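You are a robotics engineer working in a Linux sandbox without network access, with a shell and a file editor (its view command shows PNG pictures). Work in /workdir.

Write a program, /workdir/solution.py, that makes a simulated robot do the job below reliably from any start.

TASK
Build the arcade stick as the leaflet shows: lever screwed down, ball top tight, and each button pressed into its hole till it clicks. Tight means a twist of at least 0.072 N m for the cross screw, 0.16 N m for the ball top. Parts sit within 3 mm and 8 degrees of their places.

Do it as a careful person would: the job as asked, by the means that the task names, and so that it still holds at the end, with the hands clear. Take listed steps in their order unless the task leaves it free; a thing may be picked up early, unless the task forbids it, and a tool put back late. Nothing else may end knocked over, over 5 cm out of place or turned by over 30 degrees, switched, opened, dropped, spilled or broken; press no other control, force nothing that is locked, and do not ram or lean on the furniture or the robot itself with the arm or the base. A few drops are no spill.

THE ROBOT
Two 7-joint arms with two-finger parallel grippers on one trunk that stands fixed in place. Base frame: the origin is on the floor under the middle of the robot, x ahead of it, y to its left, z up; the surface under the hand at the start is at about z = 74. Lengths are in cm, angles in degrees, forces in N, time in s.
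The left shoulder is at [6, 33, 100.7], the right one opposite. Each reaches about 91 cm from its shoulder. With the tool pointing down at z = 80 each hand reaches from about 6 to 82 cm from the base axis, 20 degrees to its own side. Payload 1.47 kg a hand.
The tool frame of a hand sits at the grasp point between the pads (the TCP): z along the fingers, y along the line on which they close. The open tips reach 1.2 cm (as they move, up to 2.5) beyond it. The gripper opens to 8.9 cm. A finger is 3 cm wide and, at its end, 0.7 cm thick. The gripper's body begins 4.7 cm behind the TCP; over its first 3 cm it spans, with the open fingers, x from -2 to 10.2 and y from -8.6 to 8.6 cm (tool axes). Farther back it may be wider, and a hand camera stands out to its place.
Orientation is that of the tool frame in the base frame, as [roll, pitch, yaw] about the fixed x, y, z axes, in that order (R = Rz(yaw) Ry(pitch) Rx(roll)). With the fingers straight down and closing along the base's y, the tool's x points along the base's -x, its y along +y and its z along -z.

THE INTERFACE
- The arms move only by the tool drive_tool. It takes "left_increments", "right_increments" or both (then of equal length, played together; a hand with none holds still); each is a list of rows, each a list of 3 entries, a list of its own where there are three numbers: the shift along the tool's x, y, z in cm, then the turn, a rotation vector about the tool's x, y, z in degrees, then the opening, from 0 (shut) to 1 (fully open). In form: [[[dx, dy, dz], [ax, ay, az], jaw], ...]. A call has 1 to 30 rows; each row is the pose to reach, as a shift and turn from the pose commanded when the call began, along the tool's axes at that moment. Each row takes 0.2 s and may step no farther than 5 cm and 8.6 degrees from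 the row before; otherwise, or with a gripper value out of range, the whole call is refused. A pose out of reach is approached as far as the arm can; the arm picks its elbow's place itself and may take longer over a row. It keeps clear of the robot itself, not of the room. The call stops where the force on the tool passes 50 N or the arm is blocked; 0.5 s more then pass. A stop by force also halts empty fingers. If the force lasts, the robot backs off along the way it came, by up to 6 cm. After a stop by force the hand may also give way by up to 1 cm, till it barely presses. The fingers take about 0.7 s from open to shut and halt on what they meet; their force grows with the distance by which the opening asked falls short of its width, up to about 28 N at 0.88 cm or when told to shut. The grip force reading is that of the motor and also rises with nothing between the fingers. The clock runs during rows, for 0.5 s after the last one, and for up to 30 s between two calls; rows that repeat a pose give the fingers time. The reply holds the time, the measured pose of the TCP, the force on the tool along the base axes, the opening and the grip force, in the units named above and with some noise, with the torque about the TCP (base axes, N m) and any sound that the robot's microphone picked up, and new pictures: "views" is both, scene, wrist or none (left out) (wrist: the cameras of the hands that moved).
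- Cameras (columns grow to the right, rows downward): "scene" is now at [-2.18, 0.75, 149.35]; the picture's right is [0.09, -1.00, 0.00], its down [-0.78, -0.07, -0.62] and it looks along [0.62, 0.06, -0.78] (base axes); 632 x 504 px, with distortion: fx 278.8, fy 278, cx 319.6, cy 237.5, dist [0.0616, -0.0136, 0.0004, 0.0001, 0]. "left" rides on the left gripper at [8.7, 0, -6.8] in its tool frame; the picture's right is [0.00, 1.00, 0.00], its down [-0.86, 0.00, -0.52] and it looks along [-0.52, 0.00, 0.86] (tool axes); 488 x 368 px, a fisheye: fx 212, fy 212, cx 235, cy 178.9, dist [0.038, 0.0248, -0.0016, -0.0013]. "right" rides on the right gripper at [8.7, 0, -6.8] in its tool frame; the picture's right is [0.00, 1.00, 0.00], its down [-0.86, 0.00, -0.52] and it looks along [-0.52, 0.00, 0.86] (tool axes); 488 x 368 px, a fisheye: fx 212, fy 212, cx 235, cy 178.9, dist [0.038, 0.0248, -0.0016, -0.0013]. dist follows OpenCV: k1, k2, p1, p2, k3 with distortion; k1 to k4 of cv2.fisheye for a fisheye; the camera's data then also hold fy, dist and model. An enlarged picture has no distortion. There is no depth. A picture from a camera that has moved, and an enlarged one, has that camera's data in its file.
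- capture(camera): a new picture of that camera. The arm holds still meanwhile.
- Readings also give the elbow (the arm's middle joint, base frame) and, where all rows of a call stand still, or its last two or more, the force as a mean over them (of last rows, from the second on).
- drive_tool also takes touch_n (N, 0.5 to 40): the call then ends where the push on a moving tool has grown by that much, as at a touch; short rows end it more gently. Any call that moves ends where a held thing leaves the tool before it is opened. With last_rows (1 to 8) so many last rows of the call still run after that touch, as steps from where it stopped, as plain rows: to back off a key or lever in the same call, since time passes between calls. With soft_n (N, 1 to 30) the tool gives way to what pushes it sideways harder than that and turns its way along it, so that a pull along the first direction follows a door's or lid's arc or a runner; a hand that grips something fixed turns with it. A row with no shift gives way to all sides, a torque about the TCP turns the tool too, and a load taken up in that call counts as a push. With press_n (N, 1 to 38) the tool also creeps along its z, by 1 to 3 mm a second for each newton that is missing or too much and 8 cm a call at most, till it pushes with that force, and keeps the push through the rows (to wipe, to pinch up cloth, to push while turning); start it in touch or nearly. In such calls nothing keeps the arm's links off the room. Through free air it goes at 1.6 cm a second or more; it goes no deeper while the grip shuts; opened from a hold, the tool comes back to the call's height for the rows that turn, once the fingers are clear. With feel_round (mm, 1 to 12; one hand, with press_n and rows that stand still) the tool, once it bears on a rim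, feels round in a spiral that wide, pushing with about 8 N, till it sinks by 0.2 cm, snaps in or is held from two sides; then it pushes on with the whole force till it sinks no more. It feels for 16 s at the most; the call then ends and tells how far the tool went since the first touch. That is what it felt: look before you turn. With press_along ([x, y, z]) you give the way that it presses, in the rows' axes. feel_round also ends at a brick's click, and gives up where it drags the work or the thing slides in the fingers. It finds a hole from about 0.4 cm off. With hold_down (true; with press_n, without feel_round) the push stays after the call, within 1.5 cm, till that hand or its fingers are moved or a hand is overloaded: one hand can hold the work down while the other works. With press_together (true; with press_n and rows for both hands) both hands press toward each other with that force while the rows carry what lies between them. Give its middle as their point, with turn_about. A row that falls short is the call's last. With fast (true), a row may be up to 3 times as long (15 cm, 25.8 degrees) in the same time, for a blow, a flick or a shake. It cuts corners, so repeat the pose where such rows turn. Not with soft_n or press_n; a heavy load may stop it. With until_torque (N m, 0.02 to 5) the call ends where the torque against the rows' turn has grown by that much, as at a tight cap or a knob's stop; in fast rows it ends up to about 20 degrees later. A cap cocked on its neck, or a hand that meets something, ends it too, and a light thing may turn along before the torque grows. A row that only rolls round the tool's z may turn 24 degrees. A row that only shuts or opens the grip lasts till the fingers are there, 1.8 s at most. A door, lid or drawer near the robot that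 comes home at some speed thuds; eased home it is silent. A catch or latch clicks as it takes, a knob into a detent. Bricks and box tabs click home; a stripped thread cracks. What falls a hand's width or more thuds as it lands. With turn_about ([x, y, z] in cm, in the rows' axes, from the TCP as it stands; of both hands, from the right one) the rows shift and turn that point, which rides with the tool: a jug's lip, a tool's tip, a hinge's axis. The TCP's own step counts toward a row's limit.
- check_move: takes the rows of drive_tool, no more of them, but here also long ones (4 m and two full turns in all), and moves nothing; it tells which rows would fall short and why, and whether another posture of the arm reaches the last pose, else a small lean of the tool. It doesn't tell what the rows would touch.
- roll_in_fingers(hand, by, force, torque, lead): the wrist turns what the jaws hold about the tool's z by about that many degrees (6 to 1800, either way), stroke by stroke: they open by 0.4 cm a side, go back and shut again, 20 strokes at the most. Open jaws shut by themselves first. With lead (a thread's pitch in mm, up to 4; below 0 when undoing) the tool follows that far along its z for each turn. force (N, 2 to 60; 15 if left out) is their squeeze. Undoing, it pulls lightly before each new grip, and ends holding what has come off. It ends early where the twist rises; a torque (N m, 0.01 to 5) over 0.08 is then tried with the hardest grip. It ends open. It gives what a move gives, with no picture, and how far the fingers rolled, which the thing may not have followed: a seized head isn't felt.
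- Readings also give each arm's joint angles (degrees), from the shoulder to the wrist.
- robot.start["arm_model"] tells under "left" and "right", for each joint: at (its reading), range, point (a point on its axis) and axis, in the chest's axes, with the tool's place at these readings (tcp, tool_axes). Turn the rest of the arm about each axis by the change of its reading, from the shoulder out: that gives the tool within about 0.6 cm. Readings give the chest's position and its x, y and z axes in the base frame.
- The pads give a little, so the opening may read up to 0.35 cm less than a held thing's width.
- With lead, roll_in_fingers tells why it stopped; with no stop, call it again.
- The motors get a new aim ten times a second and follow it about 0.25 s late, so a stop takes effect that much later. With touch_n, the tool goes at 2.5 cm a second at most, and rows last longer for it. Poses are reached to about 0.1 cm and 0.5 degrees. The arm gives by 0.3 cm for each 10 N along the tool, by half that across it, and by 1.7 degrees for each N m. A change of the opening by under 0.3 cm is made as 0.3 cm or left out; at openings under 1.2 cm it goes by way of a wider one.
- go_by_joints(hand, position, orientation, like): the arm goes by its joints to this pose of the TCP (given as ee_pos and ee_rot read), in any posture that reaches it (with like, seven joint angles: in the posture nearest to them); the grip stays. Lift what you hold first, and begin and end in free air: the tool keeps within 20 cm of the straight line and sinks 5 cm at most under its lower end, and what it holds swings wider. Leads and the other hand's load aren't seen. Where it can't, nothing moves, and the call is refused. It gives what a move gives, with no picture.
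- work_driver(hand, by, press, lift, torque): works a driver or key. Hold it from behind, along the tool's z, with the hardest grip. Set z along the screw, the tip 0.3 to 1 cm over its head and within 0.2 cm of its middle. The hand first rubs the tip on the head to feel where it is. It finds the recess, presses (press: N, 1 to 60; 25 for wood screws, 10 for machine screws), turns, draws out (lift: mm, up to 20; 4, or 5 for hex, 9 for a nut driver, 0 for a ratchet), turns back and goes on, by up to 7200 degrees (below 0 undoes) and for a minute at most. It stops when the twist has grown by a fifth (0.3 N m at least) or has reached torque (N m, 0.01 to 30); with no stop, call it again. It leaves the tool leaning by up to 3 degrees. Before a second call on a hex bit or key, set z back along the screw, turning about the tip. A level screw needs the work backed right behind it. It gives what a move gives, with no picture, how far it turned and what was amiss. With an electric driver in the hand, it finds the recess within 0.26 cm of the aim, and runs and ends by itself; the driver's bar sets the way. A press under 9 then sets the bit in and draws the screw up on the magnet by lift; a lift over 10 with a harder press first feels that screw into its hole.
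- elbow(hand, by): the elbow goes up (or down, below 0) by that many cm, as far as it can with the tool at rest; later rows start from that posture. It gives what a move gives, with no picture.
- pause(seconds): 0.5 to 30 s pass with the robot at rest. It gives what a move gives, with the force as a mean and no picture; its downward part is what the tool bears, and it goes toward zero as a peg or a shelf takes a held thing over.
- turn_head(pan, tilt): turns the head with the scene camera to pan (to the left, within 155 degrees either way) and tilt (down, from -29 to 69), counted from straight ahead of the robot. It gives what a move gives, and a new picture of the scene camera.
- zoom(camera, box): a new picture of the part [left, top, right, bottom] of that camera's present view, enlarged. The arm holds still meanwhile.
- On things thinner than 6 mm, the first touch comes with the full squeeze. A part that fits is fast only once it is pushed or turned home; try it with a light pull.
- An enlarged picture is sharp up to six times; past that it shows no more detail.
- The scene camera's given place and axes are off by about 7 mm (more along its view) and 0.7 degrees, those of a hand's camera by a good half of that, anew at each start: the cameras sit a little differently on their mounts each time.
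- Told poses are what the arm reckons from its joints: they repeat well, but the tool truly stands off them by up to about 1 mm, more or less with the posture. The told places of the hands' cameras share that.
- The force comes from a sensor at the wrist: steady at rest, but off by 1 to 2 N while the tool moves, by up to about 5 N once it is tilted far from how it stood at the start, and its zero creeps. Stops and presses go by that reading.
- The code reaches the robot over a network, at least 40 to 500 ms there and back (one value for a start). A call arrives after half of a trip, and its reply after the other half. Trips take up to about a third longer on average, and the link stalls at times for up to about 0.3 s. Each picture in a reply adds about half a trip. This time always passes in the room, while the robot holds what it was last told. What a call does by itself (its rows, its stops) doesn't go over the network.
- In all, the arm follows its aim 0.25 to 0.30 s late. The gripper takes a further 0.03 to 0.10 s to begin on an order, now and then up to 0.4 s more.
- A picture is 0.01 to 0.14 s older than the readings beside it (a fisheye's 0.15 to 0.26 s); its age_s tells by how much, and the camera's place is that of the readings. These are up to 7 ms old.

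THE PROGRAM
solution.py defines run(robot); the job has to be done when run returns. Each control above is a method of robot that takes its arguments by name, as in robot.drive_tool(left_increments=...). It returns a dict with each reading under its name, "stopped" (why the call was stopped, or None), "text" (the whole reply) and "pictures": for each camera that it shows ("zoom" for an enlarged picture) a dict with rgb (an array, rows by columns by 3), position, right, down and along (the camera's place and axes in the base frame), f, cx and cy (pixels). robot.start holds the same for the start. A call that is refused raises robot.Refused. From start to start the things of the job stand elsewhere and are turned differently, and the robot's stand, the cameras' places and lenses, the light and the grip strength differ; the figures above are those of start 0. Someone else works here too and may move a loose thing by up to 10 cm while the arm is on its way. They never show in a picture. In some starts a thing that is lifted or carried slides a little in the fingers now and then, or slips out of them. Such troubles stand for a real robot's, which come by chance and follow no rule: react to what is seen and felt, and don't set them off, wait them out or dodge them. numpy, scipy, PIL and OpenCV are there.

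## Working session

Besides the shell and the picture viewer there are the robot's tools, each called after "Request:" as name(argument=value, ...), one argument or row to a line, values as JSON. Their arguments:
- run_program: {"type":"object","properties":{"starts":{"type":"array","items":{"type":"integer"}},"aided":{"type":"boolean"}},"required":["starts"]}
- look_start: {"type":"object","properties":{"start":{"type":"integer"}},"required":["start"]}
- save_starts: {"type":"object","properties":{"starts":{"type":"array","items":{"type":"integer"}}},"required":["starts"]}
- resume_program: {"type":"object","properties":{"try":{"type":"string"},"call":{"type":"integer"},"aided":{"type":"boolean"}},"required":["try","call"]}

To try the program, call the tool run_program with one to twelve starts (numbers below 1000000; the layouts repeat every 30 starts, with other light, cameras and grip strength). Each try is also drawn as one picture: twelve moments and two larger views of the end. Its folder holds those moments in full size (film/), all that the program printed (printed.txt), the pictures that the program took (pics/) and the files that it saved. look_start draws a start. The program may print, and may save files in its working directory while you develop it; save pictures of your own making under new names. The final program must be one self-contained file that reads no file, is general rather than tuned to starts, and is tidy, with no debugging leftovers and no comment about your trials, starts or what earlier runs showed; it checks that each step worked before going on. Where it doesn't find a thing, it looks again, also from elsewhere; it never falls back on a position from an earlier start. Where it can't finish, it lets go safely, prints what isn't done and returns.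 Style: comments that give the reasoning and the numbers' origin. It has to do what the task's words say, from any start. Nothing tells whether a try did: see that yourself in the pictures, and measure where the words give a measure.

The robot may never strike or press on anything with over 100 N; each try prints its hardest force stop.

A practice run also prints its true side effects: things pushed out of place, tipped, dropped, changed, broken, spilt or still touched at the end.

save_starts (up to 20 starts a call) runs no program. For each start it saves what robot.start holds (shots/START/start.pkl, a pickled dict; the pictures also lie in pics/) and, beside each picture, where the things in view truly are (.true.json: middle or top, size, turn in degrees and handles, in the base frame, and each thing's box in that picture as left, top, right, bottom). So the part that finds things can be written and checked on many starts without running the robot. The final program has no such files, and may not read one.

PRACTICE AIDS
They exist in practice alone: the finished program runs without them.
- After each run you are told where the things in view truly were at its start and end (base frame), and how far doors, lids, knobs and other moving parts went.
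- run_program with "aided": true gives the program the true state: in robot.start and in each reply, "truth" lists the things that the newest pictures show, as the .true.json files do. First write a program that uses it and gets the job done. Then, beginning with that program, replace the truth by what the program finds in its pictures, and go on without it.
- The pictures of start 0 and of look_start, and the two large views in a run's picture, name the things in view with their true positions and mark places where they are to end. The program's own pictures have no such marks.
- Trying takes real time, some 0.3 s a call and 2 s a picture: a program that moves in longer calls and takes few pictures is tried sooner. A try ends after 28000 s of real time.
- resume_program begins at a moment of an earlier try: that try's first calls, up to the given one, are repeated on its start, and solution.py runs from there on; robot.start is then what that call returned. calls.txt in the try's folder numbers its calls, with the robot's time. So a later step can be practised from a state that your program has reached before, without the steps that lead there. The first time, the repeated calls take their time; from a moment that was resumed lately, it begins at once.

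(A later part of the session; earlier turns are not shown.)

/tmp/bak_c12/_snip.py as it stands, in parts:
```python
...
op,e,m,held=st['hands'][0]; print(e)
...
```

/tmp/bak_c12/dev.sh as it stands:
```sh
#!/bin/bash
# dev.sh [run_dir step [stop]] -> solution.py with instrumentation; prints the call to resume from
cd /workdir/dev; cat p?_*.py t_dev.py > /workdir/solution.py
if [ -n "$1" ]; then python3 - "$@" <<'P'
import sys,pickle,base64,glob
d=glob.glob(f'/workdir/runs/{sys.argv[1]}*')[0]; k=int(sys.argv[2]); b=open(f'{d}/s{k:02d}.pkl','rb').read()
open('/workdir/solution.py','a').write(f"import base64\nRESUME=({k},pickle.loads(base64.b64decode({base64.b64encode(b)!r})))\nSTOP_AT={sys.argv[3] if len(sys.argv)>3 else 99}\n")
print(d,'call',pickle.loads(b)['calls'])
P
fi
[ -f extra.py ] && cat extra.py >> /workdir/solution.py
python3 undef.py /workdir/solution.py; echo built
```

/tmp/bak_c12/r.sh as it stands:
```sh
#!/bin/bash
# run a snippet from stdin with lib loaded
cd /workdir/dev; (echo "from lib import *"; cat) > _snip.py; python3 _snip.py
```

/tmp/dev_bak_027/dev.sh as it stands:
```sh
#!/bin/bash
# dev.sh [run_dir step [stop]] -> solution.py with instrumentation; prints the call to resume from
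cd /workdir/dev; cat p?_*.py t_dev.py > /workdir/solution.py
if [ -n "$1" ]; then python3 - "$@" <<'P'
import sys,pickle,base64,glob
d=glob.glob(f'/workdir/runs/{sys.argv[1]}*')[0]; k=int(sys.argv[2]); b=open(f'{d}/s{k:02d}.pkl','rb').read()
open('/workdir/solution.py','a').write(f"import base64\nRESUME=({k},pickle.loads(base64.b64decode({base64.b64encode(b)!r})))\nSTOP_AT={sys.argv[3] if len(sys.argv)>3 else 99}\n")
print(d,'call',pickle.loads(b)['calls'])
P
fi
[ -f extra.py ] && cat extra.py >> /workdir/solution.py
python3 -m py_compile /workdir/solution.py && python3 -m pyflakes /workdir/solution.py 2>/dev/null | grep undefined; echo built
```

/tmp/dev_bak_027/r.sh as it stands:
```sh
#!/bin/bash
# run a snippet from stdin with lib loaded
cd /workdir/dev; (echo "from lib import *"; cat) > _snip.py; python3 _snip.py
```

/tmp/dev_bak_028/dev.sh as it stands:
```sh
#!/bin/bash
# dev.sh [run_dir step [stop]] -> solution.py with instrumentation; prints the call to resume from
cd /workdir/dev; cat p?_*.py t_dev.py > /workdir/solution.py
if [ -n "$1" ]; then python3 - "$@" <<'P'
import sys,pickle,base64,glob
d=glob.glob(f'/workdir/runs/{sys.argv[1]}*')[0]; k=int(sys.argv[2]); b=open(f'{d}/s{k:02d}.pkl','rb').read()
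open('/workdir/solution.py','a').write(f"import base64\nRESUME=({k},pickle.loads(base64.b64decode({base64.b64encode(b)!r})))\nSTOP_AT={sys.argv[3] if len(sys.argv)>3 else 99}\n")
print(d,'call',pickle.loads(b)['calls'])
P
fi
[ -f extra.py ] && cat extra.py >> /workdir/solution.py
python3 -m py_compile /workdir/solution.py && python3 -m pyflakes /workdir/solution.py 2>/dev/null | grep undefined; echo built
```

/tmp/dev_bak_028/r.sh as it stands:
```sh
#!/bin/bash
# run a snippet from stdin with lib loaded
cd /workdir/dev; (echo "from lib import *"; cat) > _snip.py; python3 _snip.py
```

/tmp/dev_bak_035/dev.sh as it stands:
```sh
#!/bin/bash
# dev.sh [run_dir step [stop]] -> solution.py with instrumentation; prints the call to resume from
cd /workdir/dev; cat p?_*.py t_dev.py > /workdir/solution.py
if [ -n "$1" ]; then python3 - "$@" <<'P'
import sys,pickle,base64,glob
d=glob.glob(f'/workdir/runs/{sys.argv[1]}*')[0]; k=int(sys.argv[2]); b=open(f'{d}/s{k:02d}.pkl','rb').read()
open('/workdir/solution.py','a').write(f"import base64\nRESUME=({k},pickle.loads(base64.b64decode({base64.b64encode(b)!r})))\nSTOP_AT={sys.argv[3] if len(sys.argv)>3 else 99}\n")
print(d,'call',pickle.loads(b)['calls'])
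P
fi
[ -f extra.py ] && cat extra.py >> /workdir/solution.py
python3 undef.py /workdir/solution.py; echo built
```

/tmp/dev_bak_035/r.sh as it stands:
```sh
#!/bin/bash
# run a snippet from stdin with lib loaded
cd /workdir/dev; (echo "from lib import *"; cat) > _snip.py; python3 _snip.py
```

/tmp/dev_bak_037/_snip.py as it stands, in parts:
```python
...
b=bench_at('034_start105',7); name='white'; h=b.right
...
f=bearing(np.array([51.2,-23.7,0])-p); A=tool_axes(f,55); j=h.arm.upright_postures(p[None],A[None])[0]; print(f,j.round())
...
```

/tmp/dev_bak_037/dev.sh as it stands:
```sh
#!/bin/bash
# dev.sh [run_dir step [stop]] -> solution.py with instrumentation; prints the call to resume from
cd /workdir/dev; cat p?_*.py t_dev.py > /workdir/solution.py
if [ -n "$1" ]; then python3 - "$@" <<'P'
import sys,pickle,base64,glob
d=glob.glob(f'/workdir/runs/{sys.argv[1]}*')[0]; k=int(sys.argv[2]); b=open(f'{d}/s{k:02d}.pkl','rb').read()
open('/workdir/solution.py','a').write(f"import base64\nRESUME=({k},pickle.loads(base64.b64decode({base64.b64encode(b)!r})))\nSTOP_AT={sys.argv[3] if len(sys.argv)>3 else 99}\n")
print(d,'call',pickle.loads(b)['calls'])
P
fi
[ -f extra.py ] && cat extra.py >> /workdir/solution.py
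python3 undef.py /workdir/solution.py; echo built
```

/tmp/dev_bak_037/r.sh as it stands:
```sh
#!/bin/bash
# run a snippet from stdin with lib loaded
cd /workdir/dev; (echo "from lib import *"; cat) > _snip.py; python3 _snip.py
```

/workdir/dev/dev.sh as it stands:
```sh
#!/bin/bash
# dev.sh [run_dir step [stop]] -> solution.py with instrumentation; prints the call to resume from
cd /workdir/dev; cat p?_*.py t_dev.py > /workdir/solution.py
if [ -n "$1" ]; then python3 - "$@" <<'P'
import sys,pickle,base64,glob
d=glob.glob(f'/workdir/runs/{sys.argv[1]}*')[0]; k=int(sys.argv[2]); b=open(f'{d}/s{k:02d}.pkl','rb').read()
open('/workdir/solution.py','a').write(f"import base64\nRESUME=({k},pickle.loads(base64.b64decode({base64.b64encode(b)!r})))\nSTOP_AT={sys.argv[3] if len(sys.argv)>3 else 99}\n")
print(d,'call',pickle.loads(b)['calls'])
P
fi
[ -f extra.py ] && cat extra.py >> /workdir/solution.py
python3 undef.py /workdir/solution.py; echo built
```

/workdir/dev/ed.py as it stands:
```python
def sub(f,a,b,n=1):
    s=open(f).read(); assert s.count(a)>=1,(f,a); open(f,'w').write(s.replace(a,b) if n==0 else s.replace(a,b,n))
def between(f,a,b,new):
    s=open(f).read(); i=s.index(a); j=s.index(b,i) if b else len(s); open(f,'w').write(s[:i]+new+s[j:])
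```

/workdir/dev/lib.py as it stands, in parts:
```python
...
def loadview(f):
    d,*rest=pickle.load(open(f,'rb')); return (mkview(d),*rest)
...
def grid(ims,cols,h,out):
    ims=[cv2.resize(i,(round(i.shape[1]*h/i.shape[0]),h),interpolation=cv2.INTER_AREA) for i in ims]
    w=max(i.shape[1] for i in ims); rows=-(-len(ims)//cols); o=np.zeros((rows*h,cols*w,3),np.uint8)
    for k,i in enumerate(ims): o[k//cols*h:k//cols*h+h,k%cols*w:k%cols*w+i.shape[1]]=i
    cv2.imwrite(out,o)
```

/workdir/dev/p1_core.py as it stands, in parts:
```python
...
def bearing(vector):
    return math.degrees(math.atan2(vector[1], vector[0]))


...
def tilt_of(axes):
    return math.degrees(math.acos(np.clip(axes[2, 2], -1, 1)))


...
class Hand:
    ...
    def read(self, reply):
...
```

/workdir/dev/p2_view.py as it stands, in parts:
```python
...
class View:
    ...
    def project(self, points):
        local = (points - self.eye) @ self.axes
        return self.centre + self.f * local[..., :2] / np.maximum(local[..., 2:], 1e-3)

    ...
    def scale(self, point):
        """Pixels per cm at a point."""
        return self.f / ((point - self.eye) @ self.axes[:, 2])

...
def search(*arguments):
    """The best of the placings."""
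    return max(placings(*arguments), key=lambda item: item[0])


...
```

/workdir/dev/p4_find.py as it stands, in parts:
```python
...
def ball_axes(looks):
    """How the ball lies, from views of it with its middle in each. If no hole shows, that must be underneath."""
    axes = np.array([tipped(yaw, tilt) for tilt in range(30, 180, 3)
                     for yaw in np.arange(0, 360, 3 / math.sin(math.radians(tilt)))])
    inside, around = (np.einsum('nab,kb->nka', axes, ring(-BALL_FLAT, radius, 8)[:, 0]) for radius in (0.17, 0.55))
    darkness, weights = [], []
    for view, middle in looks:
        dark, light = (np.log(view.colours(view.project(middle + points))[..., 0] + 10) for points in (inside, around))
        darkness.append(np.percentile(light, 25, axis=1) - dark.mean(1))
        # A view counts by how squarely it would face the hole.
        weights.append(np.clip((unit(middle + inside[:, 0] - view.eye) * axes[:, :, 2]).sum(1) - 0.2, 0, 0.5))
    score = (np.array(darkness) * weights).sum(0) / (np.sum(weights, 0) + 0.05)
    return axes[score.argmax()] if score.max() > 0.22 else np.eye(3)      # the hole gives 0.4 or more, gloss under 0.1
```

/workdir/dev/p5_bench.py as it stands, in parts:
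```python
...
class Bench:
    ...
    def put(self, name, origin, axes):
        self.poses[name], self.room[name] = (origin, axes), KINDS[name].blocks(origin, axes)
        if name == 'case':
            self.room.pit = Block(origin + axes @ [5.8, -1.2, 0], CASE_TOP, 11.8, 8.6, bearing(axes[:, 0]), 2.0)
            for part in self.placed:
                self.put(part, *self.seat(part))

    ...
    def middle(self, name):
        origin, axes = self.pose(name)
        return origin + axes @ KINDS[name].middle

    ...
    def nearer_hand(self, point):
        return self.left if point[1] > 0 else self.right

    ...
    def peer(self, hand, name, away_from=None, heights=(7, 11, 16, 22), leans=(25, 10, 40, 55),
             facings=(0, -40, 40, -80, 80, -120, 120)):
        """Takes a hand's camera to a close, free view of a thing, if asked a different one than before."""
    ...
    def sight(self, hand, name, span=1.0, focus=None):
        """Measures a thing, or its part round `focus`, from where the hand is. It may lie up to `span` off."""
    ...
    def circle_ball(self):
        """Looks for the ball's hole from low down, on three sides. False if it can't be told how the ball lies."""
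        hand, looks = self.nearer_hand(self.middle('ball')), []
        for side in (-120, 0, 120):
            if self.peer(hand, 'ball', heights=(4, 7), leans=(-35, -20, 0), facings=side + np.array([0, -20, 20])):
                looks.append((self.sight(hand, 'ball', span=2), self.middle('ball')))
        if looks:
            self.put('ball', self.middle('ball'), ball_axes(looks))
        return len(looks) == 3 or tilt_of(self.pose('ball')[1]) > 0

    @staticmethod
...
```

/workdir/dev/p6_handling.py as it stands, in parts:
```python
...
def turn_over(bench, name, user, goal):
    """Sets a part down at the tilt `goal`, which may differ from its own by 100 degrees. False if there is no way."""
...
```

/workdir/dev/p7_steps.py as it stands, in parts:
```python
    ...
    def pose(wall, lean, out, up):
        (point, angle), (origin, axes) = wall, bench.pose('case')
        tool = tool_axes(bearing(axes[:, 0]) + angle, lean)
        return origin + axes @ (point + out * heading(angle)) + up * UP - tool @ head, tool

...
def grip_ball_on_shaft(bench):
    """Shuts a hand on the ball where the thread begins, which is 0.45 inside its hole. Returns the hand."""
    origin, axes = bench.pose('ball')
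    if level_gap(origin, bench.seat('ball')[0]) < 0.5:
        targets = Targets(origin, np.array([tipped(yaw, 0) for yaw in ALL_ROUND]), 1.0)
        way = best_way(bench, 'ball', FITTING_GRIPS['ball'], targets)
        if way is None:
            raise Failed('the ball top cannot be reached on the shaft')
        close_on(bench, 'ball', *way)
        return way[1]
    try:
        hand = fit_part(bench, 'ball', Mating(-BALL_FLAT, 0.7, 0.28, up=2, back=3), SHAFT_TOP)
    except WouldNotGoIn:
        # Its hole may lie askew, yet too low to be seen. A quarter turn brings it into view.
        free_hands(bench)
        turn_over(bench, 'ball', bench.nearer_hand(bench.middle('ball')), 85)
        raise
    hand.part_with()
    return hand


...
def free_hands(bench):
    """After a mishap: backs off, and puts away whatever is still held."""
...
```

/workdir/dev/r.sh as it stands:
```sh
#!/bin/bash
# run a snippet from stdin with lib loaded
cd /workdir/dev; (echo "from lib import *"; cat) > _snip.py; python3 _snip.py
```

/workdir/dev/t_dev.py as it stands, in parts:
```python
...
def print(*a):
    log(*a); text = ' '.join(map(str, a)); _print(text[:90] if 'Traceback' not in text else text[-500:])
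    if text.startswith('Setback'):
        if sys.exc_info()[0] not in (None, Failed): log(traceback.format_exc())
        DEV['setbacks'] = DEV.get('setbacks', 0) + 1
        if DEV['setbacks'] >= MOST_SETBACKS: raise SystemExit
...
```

```bash
cd /workdir; grep -n -A60 "grip ball" runs/066_start409/log.txt | grep -E "grip ball|held ball|lower|Setback" | cut -c1-170 | head -70; cat dev/t_dev.py | head -150; cat dev/lib.py | head -60
```

```text
74:[457 842s]  grip ball l lean -10 reach 55 w 3.45 at [58.57 15.26 77.66]
75-[461 854s]   lower touch off [-0.03 -0.07  0.4 ] F [-2.  -0.8 -0.6]
82:[482 898s]  grip ball l lean 45 reach 37 w 3.45 at [41.59 22.57 77.09]
84-[483 900s] Setback: the ball cannot be carried to its place.
85-[488 916s]   lower touch off [ 0.06 -0.05  0.32] F [-0.7 -0.7 -0.8]
98:[616 1137s]  grip ball l lean 0 reach 37 w 3.35 at [42.08 23.9  77.21]
99-[621 1145s]  held ball #57 q 0.90 hold [-0.05  0.    1.45] z [ 0.    0.01 -1.  ] err [ 0.04 -0.01  0.06] tilt 0.3/84
101-[628 1155s]   lower touch off [ 0.01 -0.01  0.85] F [-1.   0.1  0.3]
102-[633 1159s]  held ball #59 q 0.84 hold [-0.03  0.01  1.45] z [ 0.    0.01 -1.  ] err [ 0.   -0.06  0.07] tilt 0.5/84
104-[640 1168s]   lower touch off [ 0.06 -0.    0.85] F [-1.   0.2  0.1]
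105-[645 1172s]  held ball #61 q 0.89 hold [-0.04  0.03  1.42] z [ 0.    0.01 -1.  ] err [-0.03 -0.02  0.09] tilt 0.4/84
107-[652 1181s]   lower touch off [ 0.05 -0.04  0.88] F [-1.   0.1  0.3]
108-[657 1186s]  held ball #63 q 0.84 hold [-0.03 -0.01  1.45] z [ 0.    0.01 -1.  ] err [ 0.01 -0.    0.08] tilt 0.3/84
110-[664 1195s]   lower touch off [ 0.   -0.01  0.84] F [-0.7  0.2 -0.1]
111-[669 1200s]  held ball #65 q 0.85 hold [-0.08 -0.    1.45] z [ 0.    0.01 -1.  ] err [ 0.03 -0.01  0.07] tilt 0.2/84
113-[676 1210s]   lower touch off [ 0.02 -0.05  0.86] F [-1.  -0.1 -0.3]
114-[681 1214s]  held ball #67 q 0.89 hold [-0.03 -0.01  1.44] z [ 0.    0.01 -1.  ] err [0.04 0.03 0.05] tilt 0.0/84
116-[688 1223s]   lower touch off [ 0.06 -0.02  0.86] F [-0.9 -0.2 -0.5]
117-[693 1227s]  held ball #69 q 0.88 hold [-0.01  0.    1.45] z [ 0.    0.01 -1.  ] err [ 0.03 -0.04  0.07] tilt 0.0/84
119-[700 1236s]   lower touch off [0.04 0.01 0.86] F [-1.  -0.1 -0.5]
120-[705 1240s]  held ball #71 q 0.89 hold [-0.05 -0.02  1.45] z [ 0.    0.01 -1.  ] err [ 0.06 -0.03  0.07] tilt 0.1/84
122-[712 1250s]   lower touch off [ 0.06 -0.08  0.85] F [-1.1  0.   0. ]
123-[717 1254s]  held ball #73 q 0.89 hold [-0.03 -0.01  1.41] z [ 0.    0.01 -1.  ] err [-0.02 -0.    0.1 ] tilt 0.4/84
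125-[724 1263s]   lower touch off [ 0.09 -0.02  0.88] F [-1.1 -0.1  0.1]
126-[729 1267s]  held ball #75 q 0.92 hold [-0.04 -0.01  1.44] z [ 0.    0.01 -1.  ] err [-0.02 -0.04  0.08] tilt 0.1/84
128-[736 1276s]   lower touch off [ 0.05 -0.02  0.85] F [-0.9  0.   0.2]
129-[741 1280s]  held ball #77 q 0.87 hold [-0.05 -0.01  1.42] z [-0.    0.01 -1.  ] err [-0.01 -0.03  0.08] tilt 0.5/84
131-[748 1288s]   lower touch off [ 0.03 -0.06  0.88] F [-1.1 -0.2 -0.7]
132-[753 1292s]  held ball #79 q 0.87 hold [-0.02 -0.    1.42] z [-0.    0.01 -1.  ] err [ 0.04 -0.04  0.09] tilt 0.2/84
134-[760 1302s]   lower touch off [0.07 0.01 0.87] F [-1.  -0.3 -0.6]
135-[765 1313s]   lower touch off [-0.01 -0.05  0.41] F [-1.3 -0.1 -0.3]
138:[777 1343s]  grip ball r lean -40 reach 67 w 3.41 at [40.78 24.21 77.17]
139-[781 1356s]   lower touch off [-0.04  0.09  0.35] F [ 0.4  1.1 -0.4]
141-[783 1359s] Setback: the ball would not go in.
167:[910 1577s]  grip ball l lean 0 reach 37 w 3.28 at [41.94 24.07 77.2 ]
168-[915 1584s]  held ball #89 q 0.97 hold [0.09 0.05 1.43] z [ 0.01 -0.   -1.  ] err [0.07 0.01 0.04] tilt 0.1/44
170-[922 1593s]   lower touch off [ 0.   -0.05  0.88] F [-1.6  0.5  0.5]
171-[927 1597s]  held ball #91 q 0.94 hold [0.1  0.02 1.46] z [ 0.01 -0.   -1.  ] err [0.05 0.07 0.02] tilt 0.5/45
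173-[934 1605s]   lower touch off [-0.02 -0.04  0.85] F [-1.7  0.2  0.4]
174-[939 1609s]  held ball #93 q 0.94 hold [0.08 0.02 1.45] z [ 0.01 -0.   -1.  ] err [0.   0.04 0.07] tilt 0.3/44
176-[946 1618s]   lower touch off [0.02 0.02 0.86] F [-1.4  0.2  0.5]
177-[951 1622s]  held ball #95 q 1.00 hold [0.11 0.04 1.43] z [ 0.01  0.   -1.  ] err [ 0.04 -0.01  0.07] tilt 0.2/45
179-[958 1630s]   lower touch off [0.04 0.02 0.85] F [-1.5  0.1  0.5]
180-[963 1634s]  held ball #97 q 0.92 hold [0.08 0.04 1.46] z [ 0.01  0.   -1.  ] err [ 0.06 -0.02  0.09] tilt 0.2/45
182-[970 1643s]   lower touch off [-0.   -0.08  0.82] F [-1.5  0.   0.5]
183-[975 1647s]  held ball #99 q 0.95 hold [0.08 0.04 1.48] z [ 0.01  0.   -1.  ] err [-0.02  0.02  0.09] tilt 0.2/45
185-[982 1655s]   lower touch off [0.08 0.04 0.82] F [-1.4  0.3  0.7]
186-[987 1659s]  held ball #101 q 0.97 hold [0.09 0.07 1.46] z [ 0.01  0.   -1.  ] err [0.07 0.06 0.07] tilt 0.2/44
188-[994 1668s]   lower touch off [-0.   -0.01  0.85] F [-1.3  0.2  0.8]
189-[999 1672s]  held ball #103 q 0.94 hold [0.08 0.01 1.45] z [ 0.01  0.   -1.  ] err [0.03 0.03 0.04] tilt 0.4/44
191-[1006 1681s]   lower touch off [0.01 0.01 0.84] F [-1.3  0.2  0.5]
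192-[1011 1685s]  held ball #105 q 0.95 hold [0.07 0.04 1.42] z [ 0.01  0.   -1.  ] err [0.04 0.04 0.08] tilt 0.3/45
194-[1018 1693s]   lower touch off [-0.06 -0.    0.87] F [-1.1  0.7  0.7]
195-[1023 1697s]  held ball #107 q 0.97 hold [0.1  0.03 1.44] z [ 0.01  0.   -1.  ] err [ 0.01 -0.03  0.11] tilt 0.3/45
197-[1030 1706s]   lower touch off [ 0.03 -0.03  0.83] F [-1.   0.2  0.9]
198-[1035 1710s]  held ball #109 q 0.95 hold [0.1  0.02 1.43] z [ 0.01  0.   -1.  ] err [ 0.01 -0.02  0.08] tilt 0.3/44
200-[1042 1719s]   lower touch off [0.04 0.08 0.86] F [-1.2  0.6  0.7]
201-[1047 1723s]  held ball #111 q 0.89 hold [0.07 0.01 1.46] z [ 0.01  0.   -1.  ] err [0.01 0.08 0.06] tilt 0.4/45
203-[1054 1732s]   lower touch off [ 0.07 -0.01  0.85] F [-1.3  0.3  0.6]
204-[1059 1742s]   lower touch off [ 0.02 -0.06  0.38] F [-1.   0.4  0.5]
207:[1072 1773s]  grip ball r lean 45 reach 67 w 3.31 at [40.62 24.27 76.94]
208-[1076 1785s]   lower touch off [ 0.03 -0.04  0.47] F [ 0.7  1.7 -1. ]
210-[1078 1788s] Setback: the ball would not go in.
236:[1202 2001s]  grip ball r lean 0 reach 35 w 3.35 at [ 35.91 -14.72  77.19]
237-[1207 2008s]  held ball #121 q 1.00 hold [0.05 0.03 1.49] z [-0.  0. -1.] err [-0.11  0.01  0.03] tilt 0.1/44
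239-[1214 2016s]   lower touch off [ 0.05 -0.05  0.81] F [ 0.7  1.  -1. ]
240-[1219 2020s]  held ball #123 q 0.95 hold [0.06 0.04 1.49] z [-0.  0. -1.] err [-0.13 -0.1  -0.03] tilt 0.2/44
242-[1226 2029s]   lower touch off [0.04 0.01 0.81] F [ 1.4  0.9 -0.7]
243-[1231 2033s]  held ball #125 q 0.95 hold [0.08 0.03 1.47] z [-0.01  0.   -1.  ] err [-0.1   0.    0.01] tilt 0.2/44
245-[1238 2041s]   lower touch off [ 0.04 -0.01  0.82] F [ 0.7  0.7 -0.8]


# ================= dev instrumentation (never in the final file)
import sys, pickle, time, traceback, os, functools
np.set_printoptions(precision=2, suppress=True, linewidth=170)
TRUTH = {}; DEV = dict(n=0, calls=0, bench=None, clock=0, last=None, t0=time.time())
TN = {'case':'arcade stick case','block':'tool block','rack':'screw holder','washer':'dust washer','lever':'joystick lever','ball':'ball top','driver':'electric cross screwdriver',**{n:n+' push button' for n in BUTTON_HOLES}}
TC = {'case':(0.15,0,-2.6),'block':(0,0,3.5),'rack':(0,0,1.65),'washer':(0,0,-.1),'lever':(0,0,3.7),'ball':(0,0,0),'driver':(0,0,15.3),**{n:(0,0,1.57) for n in BUTTON_HOLES},**{n:(0,0,-.48) for n in SCREWS}}
def note(reply):
    t = reply.get('truth') or []
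    t = t['things'] if isinstance(t, dict) else t
    for x in t:
        if x['name'] != 'cross screw': TRUTH[x['name']] = x
    if t: TRUTH['screws'] = [x for x in t if x['name'] == 'cross screw'] or TRUTH.get('screws', [])
    DEV['clock'] = reply.get('clock', DEV['clock'])
    return reply
def err(name, o, A):
    c = o + A @ TC[name]
    x = min(TRUTH.get('screws', []), key=lambda s: np.linalg.norm(c - s['centre']), default=None) if name in SCREWS else TRUTH.get(TN[name])
    if not x: return f'at {c}'
    s = f"err {c - x['centre']} tilt {math.degrees(math.acos(min(1, A[2,2]))):.1f}/{x.get('tilt')}"
    if name == 'driver' and 'electric cross screwdriver shaft' in TRUTH and level_gap(TRUTH['electric cross screwdriver shaft']['pivot'], x['centre']) < 2: s += f" tip {o - TRUTH['electric cross screwdriver shaft']['pivot']}"
    if KINDS[name].period and name not in SCREWS: s += f" yaw {wrap(bearing(A[:,0]) - x['yaw'], KINDS[name].period):.1f}"
    return s
_print = print
def log(*a):
    with open('log.txt', 'a') as f: _print(f"[{DEV['calls']} {DEV['clock']:.0f}s]", *a, file=f)
def print(*a):
    log(*a); text = ' '.join(map(str, a)); _print(text[:90] if 'Traceback' not in text else text[-500:])
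    if text.startswith('Setback'):
        if sys.exc_info()[0] not in (None, Failed): log(traceback.format_exc())
        DEV['setbacks'] = DEV.get('setbacks', 0) + 1
        if DEV['setbacks'] >= MOST_SETBACKS: raise SystemExit
MOST_SETBACKS = 10
class Spy:
    def __init__(self, robot): self._r = robot; self.start = robot.start; self.Refused = robot.Refused
    def __getattr__(self, k):
        f = getattr(self._r, k)
        def g(**kw):
            try: r = note(f(**kw))
            except self.Refused as e: log('REFUSED', k, e, kw if k == 'go_by_joints' else '', [h.joints for h in DEV['bench'].hands]); raise
            DEV['calls'] += 1
            st = r.get('stopped')
            if 'out of reach' in r['text'] or 'fall short' in r['text']: log(' short', k, [l for l in r['text'].split('\n') if 'out of reach' in l or 'fall short' in l][0][-150:])
            if k == 'go_by_joints' and min(h.position[0] for h in DEV['bench'].hands if h.name == kw['hand']) > 31: log(' joints from afar', kw['hand'])
            if k in ('work_driver', 'roll_in_fingers'): log(k, '|', st, '|', r.get('heard'), r.get('turned'), '|', [l for l in r['text'].split('\n') if not l.startswith(('clock','left_','right_','chest','head','heard','stopped','turned'))])
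            elif 'feel_round' in kw: log('  feel', [l for l in r['text'].split('\n') if 'first touch' in l], str(st)[28:70])
            elif r.get('heard') or (st and 'as much as was asked' not in st): log('!!', k, st, r.get('heard'))
            return r
        return g
_settle = settle
def settle(views, solid, origin, axes, *a, **k):
    r = _settle(views, solid, origin, axes, *a, **k); DEV['last'] = (views, solid, r, origin); return r
def mark(tag):
    views, solid, (o, A, q), o0 = DEV['last']
    for v in views[:2]:
        im = np.ascontiguousarray(v.rgb.astype(np.uint8)[:, :, ::-1]); out, seen, _ = solid.outline(o, A, v, True)
        for p in v.project(out[seen, 0]):
            if np.abs(p).max() < 5000: cv2.circle(im, tuple(np.round(p * 16).astype(int)), 14, (0, 255, 0), -1, cv2.LINE_AA, 4)
        DEV['n'] += 1; name = f"{DEV['n']:03d}_{tag.replace(' ', '')}"
        cv2.imwrite(f'm{name}.jpg', im)
        d = dict(v.__dict__); d['rgb'] = d['rgb'].astype(np.uint8)
        pickle.dump((d, o, A, o0, dict(TRUTH)), open(f'v{name}.pkl', 'wb'))
    return f"#{DEV['n']} q {q:.2f}"
def after(owner, fname, fn):
    f = getattr(owner, fname) if owner else globals()[fname]
    @functools.wraps(f)
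    def g(*a, **k):
        r = None
        try:
            r = f(*a, **k); return r
        finally:
            try: fn(r, *a, **k)
            except Exception as e: print('log error', fname, repr(e))
    setattr(owner, fname, g) if owner else globals().__setitem__(fname, g)
after(Bench, 'sight', lambda r, b, h, n, *a, **k: log(' sight', h.name[0], n, mark('sight_' + n), err(n, *DEV['last'][2][:2])))
after(Bench, 'fit_held', lambda r, h: log(' held', h.held.name, mark('held_' + h.held.name), 'hold', r[1] + r[2] @ h.held.grip.point, 'z', r[2][:, 2], err(h.held.name, *DEV['last'][2][:2])))
Bench.fit_held = staticmethod(Bench.fit_held)
after(Bench, 'specks_on_case', lambda r, b, n, v, near: log(' on case', n, np.array(r[:4]).reshape(-1, 3)[:, :2].round(1).tolist()))
after(Bench, 'seen_seated', lambda r, b, h, n: log(' seat', n, r, 'h', round(DEV['last'][2][0][2] - b.seat(n)[0][2], 2), mark('seat_' + n), err(n, *DEV['last'][2][:2])))
after(Bench, 'inspect', lambda r, b, n, p, *a, **k: log(' inspect', n, p, r, mark('inspect_' + n), err(n, *b.poses[n]) if r else ''))
after(Bench, 'circle_ball', lambda r, b: log(' circle', r, err('ball', *b.poses['ball']), round(bearing(b.poses['ball'][1][:, 2]))))
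def _surveyed(r, b):
    bad = []
    for n in KINDS:
        x = TRUTH.get(TN.get(n))
        if n not in b.poses: bad.append(n + ' MISSING')
        elif x and level_gap(b.poses[n][0], x['centre']) > .7: bad.append(n + ' ' + err(n, *b.poses[n]))
    log(' survey', bad)
after(Bench, 'survey', _surveyed)
after(None, 'close_on', lambda r, b, n, g, h, lean, k: log(' grip', n, h.name[0], 'lean', lean, 'reach', round(level_gap(h.position, h.arm.shoulder)), 'w', h.width, 'at', h.position))
after(None, 'plan_slide', lambda r, b: log(' slide', r))
after(None, 'set_down', lambda r, b, h, t: log(' set down', h.position))
after(Hand, "lower", lambda r, h, p, A, *a, **k: (r or h.held) and log('  lower', 'touch' if r else 'free', 'off', h.position - p, 'F', h.force))
def _rested(r, h):
    if not r:
        log(' REST FAILED', h.name, h.joints, h.position)
        pickle.dump((h.name, h.joints, h.position, h.axes, h.width, h.opening, {k: [b.__dict__ for b in v] for k, v in h.room.items()}), open(f"rest{DEV['calls']}.pkl", 'wb'))
after(Hand, 'rest', _rested)
after(Hand, 'travel', lambda r, h, p, A, s=0: r and abs(h.joints[4] - h.arm.upright_postures(p[None], A[None])[0][0][4]) > 90 and log(' flipped', h.name, h.joints, h.arm.polar(p, A).round()))
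_persist = persist
def persist(bench, step, *a):
    DEV['bench'] = bench
    log('STEP', step.__name__, *a, f"(real {time.time() - DEV['t0']:.0f})")
    state = dict(poses=bench.poses, room={k: [b.__dict__ for b in v] for k, v in bench.room.items() if k == 'leaflet'}, placed=bench.placed, surveys=bench.surveys, green=bench.green_side, calls=DEV['calls'],
                 hands=[(h.opening, h.camera.error, h.camera.mount, h.held and (h.held.name, h.held.origin, h.held.axes)) for h in bench.hands],
                 start={k: v for k, v in bench.robot.start.items() if k in ('arm_model', 'chest position')},
                 lens={k: {a: (b if a != 'rgb' else np.zeros(b.shape[:2] + (0,))) for a, b in p.items()} for k, p in bench.robot.start['pictures'].items()})
    DEV['step'] = DEV.get('step', -1) + 1
    pickle.dump(state, open(f"s{DEV['step']:02d}.pkl", 'wb'))
    if DEV['step'] < RESUME[0]: return
    if DEV['step'] >= STOP_AT: raise SystemExit
    return _persist(bench, step, *a)
RESUME = (0, None); STOP_AT = 99
_run = run; _init = Bench.__init__
def _revive(self, robot):
    st = RESUME[1]
    if st:
        now = robot.pause(seconds=.5); robot.start = {**now, **st['start'], 'pictures': st['lens']}; DEV['calls'] = st['calls'] + 1
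    _init(self, robot)
    if st:
        self.placed, self.surveys, self.green_side = st['placed'], st['surveys'], st.get('green', np.array([1., 0, 0]))
        for n, p in st['poses'].items(): self.put(n, *p)
        d = st['room']['leaflet'][0]; A = turn(bearing(d['axes'][:, 0]) * UP)
        self.room['leaflet'] = [LeafletBlock(at_height(d['centre'] - 10 * A[:, 1], TABLE), A, 0.4)]
        for h, (op, e, m, held) in zip(self.hands, st['hands']):
            h.opening, h.camera.error, h.camera.mount = op, e, m
            h.held = held and Held(held[0], FITTING_GRIPS[held[0]], *held[1:], 0)
Bench.__init__ = _revive
def run(robot):
    note(robot.start)
    try: _run(Spy(robot))
    except SystemExit: pass
    except Exception: print(traceback.format_exc())
    log('END', f"real {time.time() - DEV['t0']:.0f}")
import pickle, sys, glob, os
_src=''.join(open('/workdir/dev/'+f).read() for f in sorted(os.listdir('/workdir/dev')) if f[0]=='p' and f[1].isdigit() and f.endswith('.py'))
exec(compile(_src,'parts','exec'))
from mont import mont
np.set_printoptions(precision=3,suppress=True,linewidth=170)
def draw(view,outline,seen=None,im=None,col=(0,255,0)):
    im=np.ascontiguousarray(view.rgb.astype(np.uint8)[:,:,::-1]) if im is None else im
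    u=view.project(outline[:,0] if outline.ndim==3 else outline)
    for k,p in enumerate(u):
        if np.abs(p).max()<5000 and (seen is None or seen[k]): cv2.circle(im,tuple(np.round(p*16).astype(int)),12,col,-1,cv2.LINE_AA,4)
    return im
def loadview(f):
    d,*rest=pickle.load(open(f,'rb')); return (mkview(d),*rest)
def mkview(d):
    v=View.__new__(View); v.floor=0; v.__dict__.update(d); v.rgb=v.rgb.astype(np.float32); v.load=d.get('load',NOTHING); return v
def bgr(v): return np.ascontiguousarray(np.clip(v.rgb,0,255).astype(np.uint8)[:,:,::-1])
def grid(ims,cols,h,out):
    ims=[cv2.resize(i,(round(i.shape[1]*h/i.shape[0]),h),interpolation=cv2.INTER_AREA) for i in ims]
    w=max(i.shape[1] for i in ims); rows=-(-len(ims)//cols); o=np.zeros((rows*h,cols*w,3),np.uint8)
    for k,i in enumerate(ims): o[k//cols*h:k//cols*h+h,k%cols*w:k%cols*w+i.shape[1]]=i
    cv2.imwrite(out,o)
```

```bash
cd /workdir/dev; ./r.sh <<'EOF'
D='/workdir/runs/066_start409/'
ims=[]
for trio in ((53,54,55),(85,86,87),(117,118,119),(153,154,155),(46,47,48)):
    looks=[]
    for n in trio:
        v,o,A,o0,T=loadview(glob.glob(D+f'v{n:03d}_*')[0]); looks.append((v,o))
        c=v.project(o); r=int(2.3*v.scale(o)); im=cv2.getRectSubPix(bgr(v),(2*r,2*r),tuple(map(float,c)))
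        im=cv2.resize(im,(300,300)); e=v.eye-o
        cv2.putText(im,f'#{n} az {bearing(e):.0f} el {math.degrees(math.asin(e[2]/np.linalg.norm(e))):.0f} d {np.linalg.norm(e):.0f}',(3,15),0,0.5,(255,255,0),1); ims.append(im)
    print(trio,{k:T['ball top'].get(k) for k in T['ball top'] if k not in('box','name')})
grid(ims,6,220,'/tmp/b.png')
EOF
```

```text
(53, 54, 55) {'centre': [42.1, 24.0, 75.7], 'size': [3.5, 3.4, 3.4], 'yaw': 19.0, 'tilt': 84, 'foot_top_z': [73.2, 78.1]}
(85, 86, 87) {'centre': [42.0, 24.0, 75.7], 'size': [3.5, 3.4, 3.4], 'yaw': -76.0, 'tilt': 44, 'foot_top_z': [72.9, 78.5]}
(117, 118, 119) {'centre': [36.0, -14.7, 75.7], 'size': [3.5, 3.4, 3.4], 'yaw': -135.0, 'tilt': 44, 'foot_top_z': [72.9, 78.5]}
(153, 154, 155) {'centre': [42.1, 24.2, 75.7], 'size': [3.5, 3.4, 3.4], 'yaw': -6.0, 'tilt': 84, 'foot_top_z': [73.4, 77.9]}
(46, 47, 48) {'centre': [41.8, 23.9, 75.7], 'size': [3.5, 3.4, 3.4], 'yaw': 171.0, 'tilt': 84, 'foot_top_z': [73.2, 78.1]}
```

View /tmp/b.png

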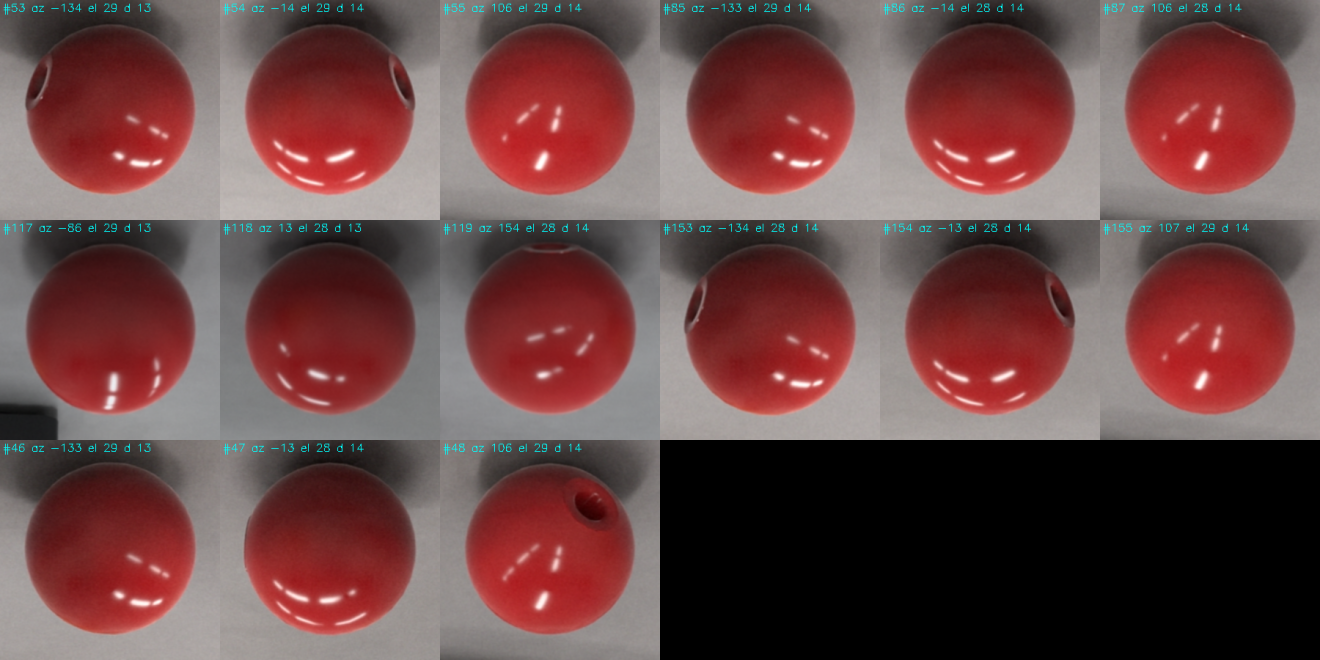

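```bash
cd /workdir/dev; python3 - <<'EOF'
from ed import sub, between
sub('p5_bench.py', '''        """Looks for the ball's hole from low down, on three sides. False if it can't be told how the ball lies."""
        hand, looks = self.nearer_hand(self.middle('ball')), []
        for side in (-120, 0, 120):
            if self.peer(hand, 'ball', heights=(4, 7), leans=(-35, -20, 0), facings=side + np.array([0, -20, 20])):
                looks.append((self.sight(hand, 'ball', span=2), self.middle('ball')))
        if looks:
            self.put('ball', self.middle('ball'), ball_axes(looks))
        return len(looks) == 3 or tilt_of(self.pose('ball')[1]) > 0
''', '''        """Looks for the ball's hole from low down, all round. False if it can't be told how the ball lies.

        Midway between two of three sides a level hole shows only edge on, so after any mishap it looks from six.
        """
        hand, looks = self.nearer_hand(self.middle('ball')), {}
        for side in range(-120, 181, 60 if self.surveys > 1 else 120):
            if self.peer(hand, 'ball', heights=(4, 7), leans=(-35, -20, 0), facings=side + np.array([0, -20, 20])):
                looks[side] = self.sight(hand, 'ball', span=2), self.middle('ball')
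        if not looks:
            return tilt_of(self.pose('ball')[1]) > 0
        self.put('ball', self.middle('ball'), ball_axes(looks.values()))
        return tilt_of(self.pose('ball')[1]) > 0 or np.diff([*looks, min(looks) + 360]).max() <= 120
''')
sub('p4_find.py', "for tilt in range(30, 180, 3)", "for tilt in range(30, 180, 5)")
sub('p7_steps.py', '''        # Its hole may lie askew, yet too low to be seen. A quarter turn brings it into view.
        free_hands(bench)
        turn_over(bench, 'ball', bench.nearer_hand(bench.middle('ball')), 85)
''', '''        # Its hole may lie askew, yet too low to be seen. Two quarter turns bring it up, whichever way it lay.
        free_hands(bench)
        for tilt in (85, 170):
            turn_over(bench, 'ball', bench.nearer_hand(bench.middle('ball')), tilt)
''')
EOF
./r.sh <<'EOF'
import re
n=0
for D in sorted(glob.glob('/workdir/runs/06[0-6]_*/')):
    if not os.path.exists(D+'log.txt'): continue
    L=open(D+'log.txt').read().split('\n')
    for i,l in enumerate(L):
        if ' circle True' in l:
            ids=[]; j=i-1
            while 'sight' in L[j] and ' ball #' in L[j] or 'short' in L[j] or 'flipped' in L[j]:
                m=re.search(r'#(\d+)',L[j]); j-=1
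                if m: ids.append(int(m.group(1)))
            fs=[glob.glob(D+f'v{k:03d}_*') for k in ids[:3]]
            if not fs or not all(fs): continue
            looks=[loadview(f[0])[:2] for f in fs]
            A=ball_axes(looks); old=re.search(r'tilt (\S+)/(\S+) (\S+)',l).groups(); n+=1
            if old[1]!='0' or tilt_of(A)>0: print(D[-13:],old,'new',round(tilt_of(A)),round(bearing(A[:,2])))
print(n,'looks')
EOF
grep -n "STEP" ../runs/066_start409/log.txt | cat -n | sed -n 8,12p
```

```text
062_start335/ ('153.0', '157', '132') new 155 135
062_start335/ ('87.0', '84', '-9') new 90 -6
062_start335/ ('87.0', '84', '-180') new 85 -179
062_start340/ ('159.0', '157', '109') new 160 105
062_start340/ ('87.0', '84', '-177') new 85 -176
066_start409/ ('156.0', '157', '-153') new 155 -154
066_start409/ ('87.0', '84', '-102') new 85 -101
066_start409/ ('0.0', '84', '0') new 0 0
066_start409/ ('0.0', '44', '0') new 0 0
066_start409/ ('0.0', '44', '0') new 0 0
066_start409/ ('120.0', '118', '-45') new 120 -45
066_start409/ ('0.0', '84', '0') new 0 0
066_start409/ ('0.0', '44', '0') new 0 0
066_start409/ ('120.0', '118', '-24') new 120 -24
066_start409/ ('90.0', '87', '-174') new 90 -174
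30 looks
     8	47:[283 532s] STEP put_driver_back (real 559)
     9	51:[299 564s] STEP put_washer_on washer (real 592)
    10	59:[325 607s] STEP screw_ball_on ball (real 647)
    11	474:[2177 3572s] STEP set_button_in white (real 3804)
    12	481:[2204 3623s] STEP press_button white (real 3855)
```

```bash
cd /workdir/dev; ./dev.sh 066_start409 9 10; sed -n '595,598p;889,892p' ../runs/066_start409/calls.txt
```

```text
/workdir/runs/066_start409 call 325
built
595 1094.8 s drive_tool
596 1096.1 s pause
597 1096.4 s zoom
598 1097.3 s check_move
889 1536.3 s drive_tool
890 1537.6 s pause
891 1537.9 s zoom
892 1538.8 s check_move
```

Request:
resume_program(
  try="066_start409",
  call=597,
  aided=true,
)

```text
start 409: the program ran to its end; ended at 1539 s after 200 calls; force stops 0; side effects: none; picture: runs/067_start409/film.png
truly, at the start (base frame, cm): arcade stick case middle [52.3, 1.4, 76.6], turned -4.0 degrees; joystick lever middle [47.5, 23.2, 77.7], turned -131.0 degrees; dust washer middle [73.4, 23.7, 76.9], turned -93.0 degrees; ball top middle [58.3, 24.0, 75.7], turned -116.0 degrees; pink push button middle [42.1, -24.4, 75.6], turned 55.0 degrees; white push button middle [48.6, -21.2, 75.6], turned 164.0 degrees; green push button middle [57.3, -24.6, 75.6], turned -113.0 degrees; blue push button middle [61.4, -13.2, 75.6], turned 32.0 degrees; red push button middle [65.2, -21.3, 75.6], turned 89.0 degrees; grey push button middle [61.5, -30.5, 75.6], turned -75.0 degrees; orange push button middle [78.5, -32.6, 75.6], turned -156.0 degrees; yellow push button middle [68.1, -15.3, 75.6], turned 45.0 degrees; electric cross screwdriver middle [58.4, 35.0, 89.9], turned -99.0 degrees; way bar (green end pushed in: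 it drives in; red: o middle [58.0, 35.1, 84.8], slid to 0.5 (shut -0.5, open 0.5); electric cross screwdriver shaft middle [58.5, 35.0, 79.5], turned to -0.0 degrees (shut 0.0, open 360.0); tool block middle [58.5, 35.0, 77.5], turned -99.0 degrees
truly, at the end (base frame, cm): arcade stick case middle [52.3, 1.4, 76.6], turned -4.0 degrees; joystick lever middle [44.2, 2.1, 79.9], turned 176.0 degrees; dust washer middle [44.2, 2.1, 80.0], turned -97.0 degrees; cross screw middle [44.5, 5.5, 79.0], turned 59.0 degrees; ball top middle [44.2, 2.1, 84.3], turned 74.0 degrees; pink push button middle [42.1, -24.4, 75.6], turned 55.0 degrees; white push button middle [48.6, -21.2, 75.6], turned 164.0 degrees; green push button middle [57.3, -24.6, 75.6], turned -113.0 degrees; blue push button middle [61.4, -13.2, 75.6], turned 32.0 degrees; red push button middle [65.2, -21.3, 75.6], turned 89.0 degrees; grey push button middle [61.5, -30.5, 75.6], turned -75.0 degrees; orange push button middle [78.5, -32.6, 75.6], turned -156.0 degrees; yellow push button middle [68.1, -15.3, 75.6], turned 45.0 degrees; electric cross screwdriver middle [58.7, 34.8, 89.9], turned -99.0 degrees; way bar (green end pushed in: it drives in; red: o middle [58.1, 35.0, 84.9], slid to 0.5 (shut -0.5, open 0.5); electric cross screwdriver shaft middle [58.6, 35.0, 79.5], turned to -4655.3 degrees (shut 0.0, open 360.0)
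truly, parts that move: way bar (green end pushed in: it drives in; red: o slides from -5 (shut) to 5 (open) mm: 5 at the start, 5 to 5 on the way, 5 at the end; electric cross screwdriver shaft turns from 0 (shut) to 360 (open) degrees: -0 at the start, -4655.3 to -0 on the way, -4655.3 at the end
Setback: the ball is not where it was.
```

Request:
resume_program(
  try="066_start409",
  call=891,
  aided=true,
)

```text
start 409: the program ran to its end; ended at 2539 s after 559 calls; force stops 0; side effects: none; picture: runs/068_start409/film.png
truly, at the start (base frame, cm): arcade stick case middle [52.3, 1.4, 76.6], turned -4.0 degrees; joystick lever middle [47.5, 23.2, 77.7], turned -131.0 degrees; dust washer middle [73.4, 23.7, 76.9], turned -93.0 degrees; ball top middle [58.3, 24.0, 75.7], turned -116.0 degrees; pink push button middle [42.1, -24.4, 75.6], turned 55.0 degrees; white push button middle [48.6, -21.2, 75.6], turned 164.0 degrees; green push button middle [57.3, -24.6, 75.6], turned -113.0 degrees; blue push button middle [61.4, -13.2, 75.6], turned 32.0 degrees; red push button middle [65.2, -21.3, 75.6], turned 89.0 degrees; grey push button middle [61.5, -30.5, 75.6], turned -75.0 degrees; orange push button middle [78.5, -32.6, 75.6], turned -156.0 degrees; yellow push button middle [68.1, -15.3, 75.6], turned 45.0 degrees; electric cross screwdriver middle [58.4, 35.0, 89.9], turned -99.0 degrees; way bar (green end pushed in: it drives in; red: o middle [58.0, 35.1, 84.8], slid to 0.5 (shut -0.5, open 0.5); electric cross screwdriver shaft middle [58.5, 35.0, 79.5], turned to -0.0 degrees (shut 0.0, open 360.0); tool block middle [58.5, 35.0, 77.5], turned -99.0 degrees
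truly, at the end (base frame, cm): arcade stick case middle [52.3, 1.4, 76.6], turned -4.0 degrees; joystick lever middle [44.2, 2.1, 79.9], turned 176.0 degrees; dust washer middle [44.2, 2.1, 80.0], turned -97.0 degrees; cross screw middle [44.4, 5.5, 79.0], turned 59.0 degrees; ball top middle [44.2, 2.1, 84.3], turned 176.0 degrees; pink push button middle [42.1, -24.4, 75.6], turned 55.0 degrees; white push button middle [48.6, -21.2, 75.6], turned 164.0 degrees; green push button middle [57.3, -24.6, 75.6], turned -113.0 degrees; blue push button middle [61.4, -13.2, 75.6], turned 32.0 degrees; red push button middle [65.2, -21.3, 75.6], turned 89.0 degrees; grey push button middle [61.5, -30.5, 75.6], turned -75.0 degrees; orange push button middle [78.5, -32.6, 75.6], turned -156.0 degrees; yellow push button middle [68.1, -15.3, 75.6], turned 45.0 degrees; electric cross screwdriver middle [58.7, 34.8, 89.9], turned -99.0 degrees; way bar (green end pushed in: it drives in; red: o middle [58.1, 35.0, 84.9], slid to 0.5 (shut -0.5, open 0.5); electric cross screwdriver shaft middle [58.6, 35.0, 79.5], turned to -4655.3 degrees (shut 0.0, open 360.0)
truly, parts that move: way bar (green end pushed in: it drives in; red: o slides from -5 (shut) to 5 (open) mm: 5 at the start, 5 to 5 on the way, 5 at the end; electric cross screwdriver shaft turns from 0 (shut) to 360 (open) degrees: -0 at the start, -4655.3 to -0 on the way, -4655.3 at the end
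Setback: the ball is not where it was.
Setback: the ball would not go in.
```

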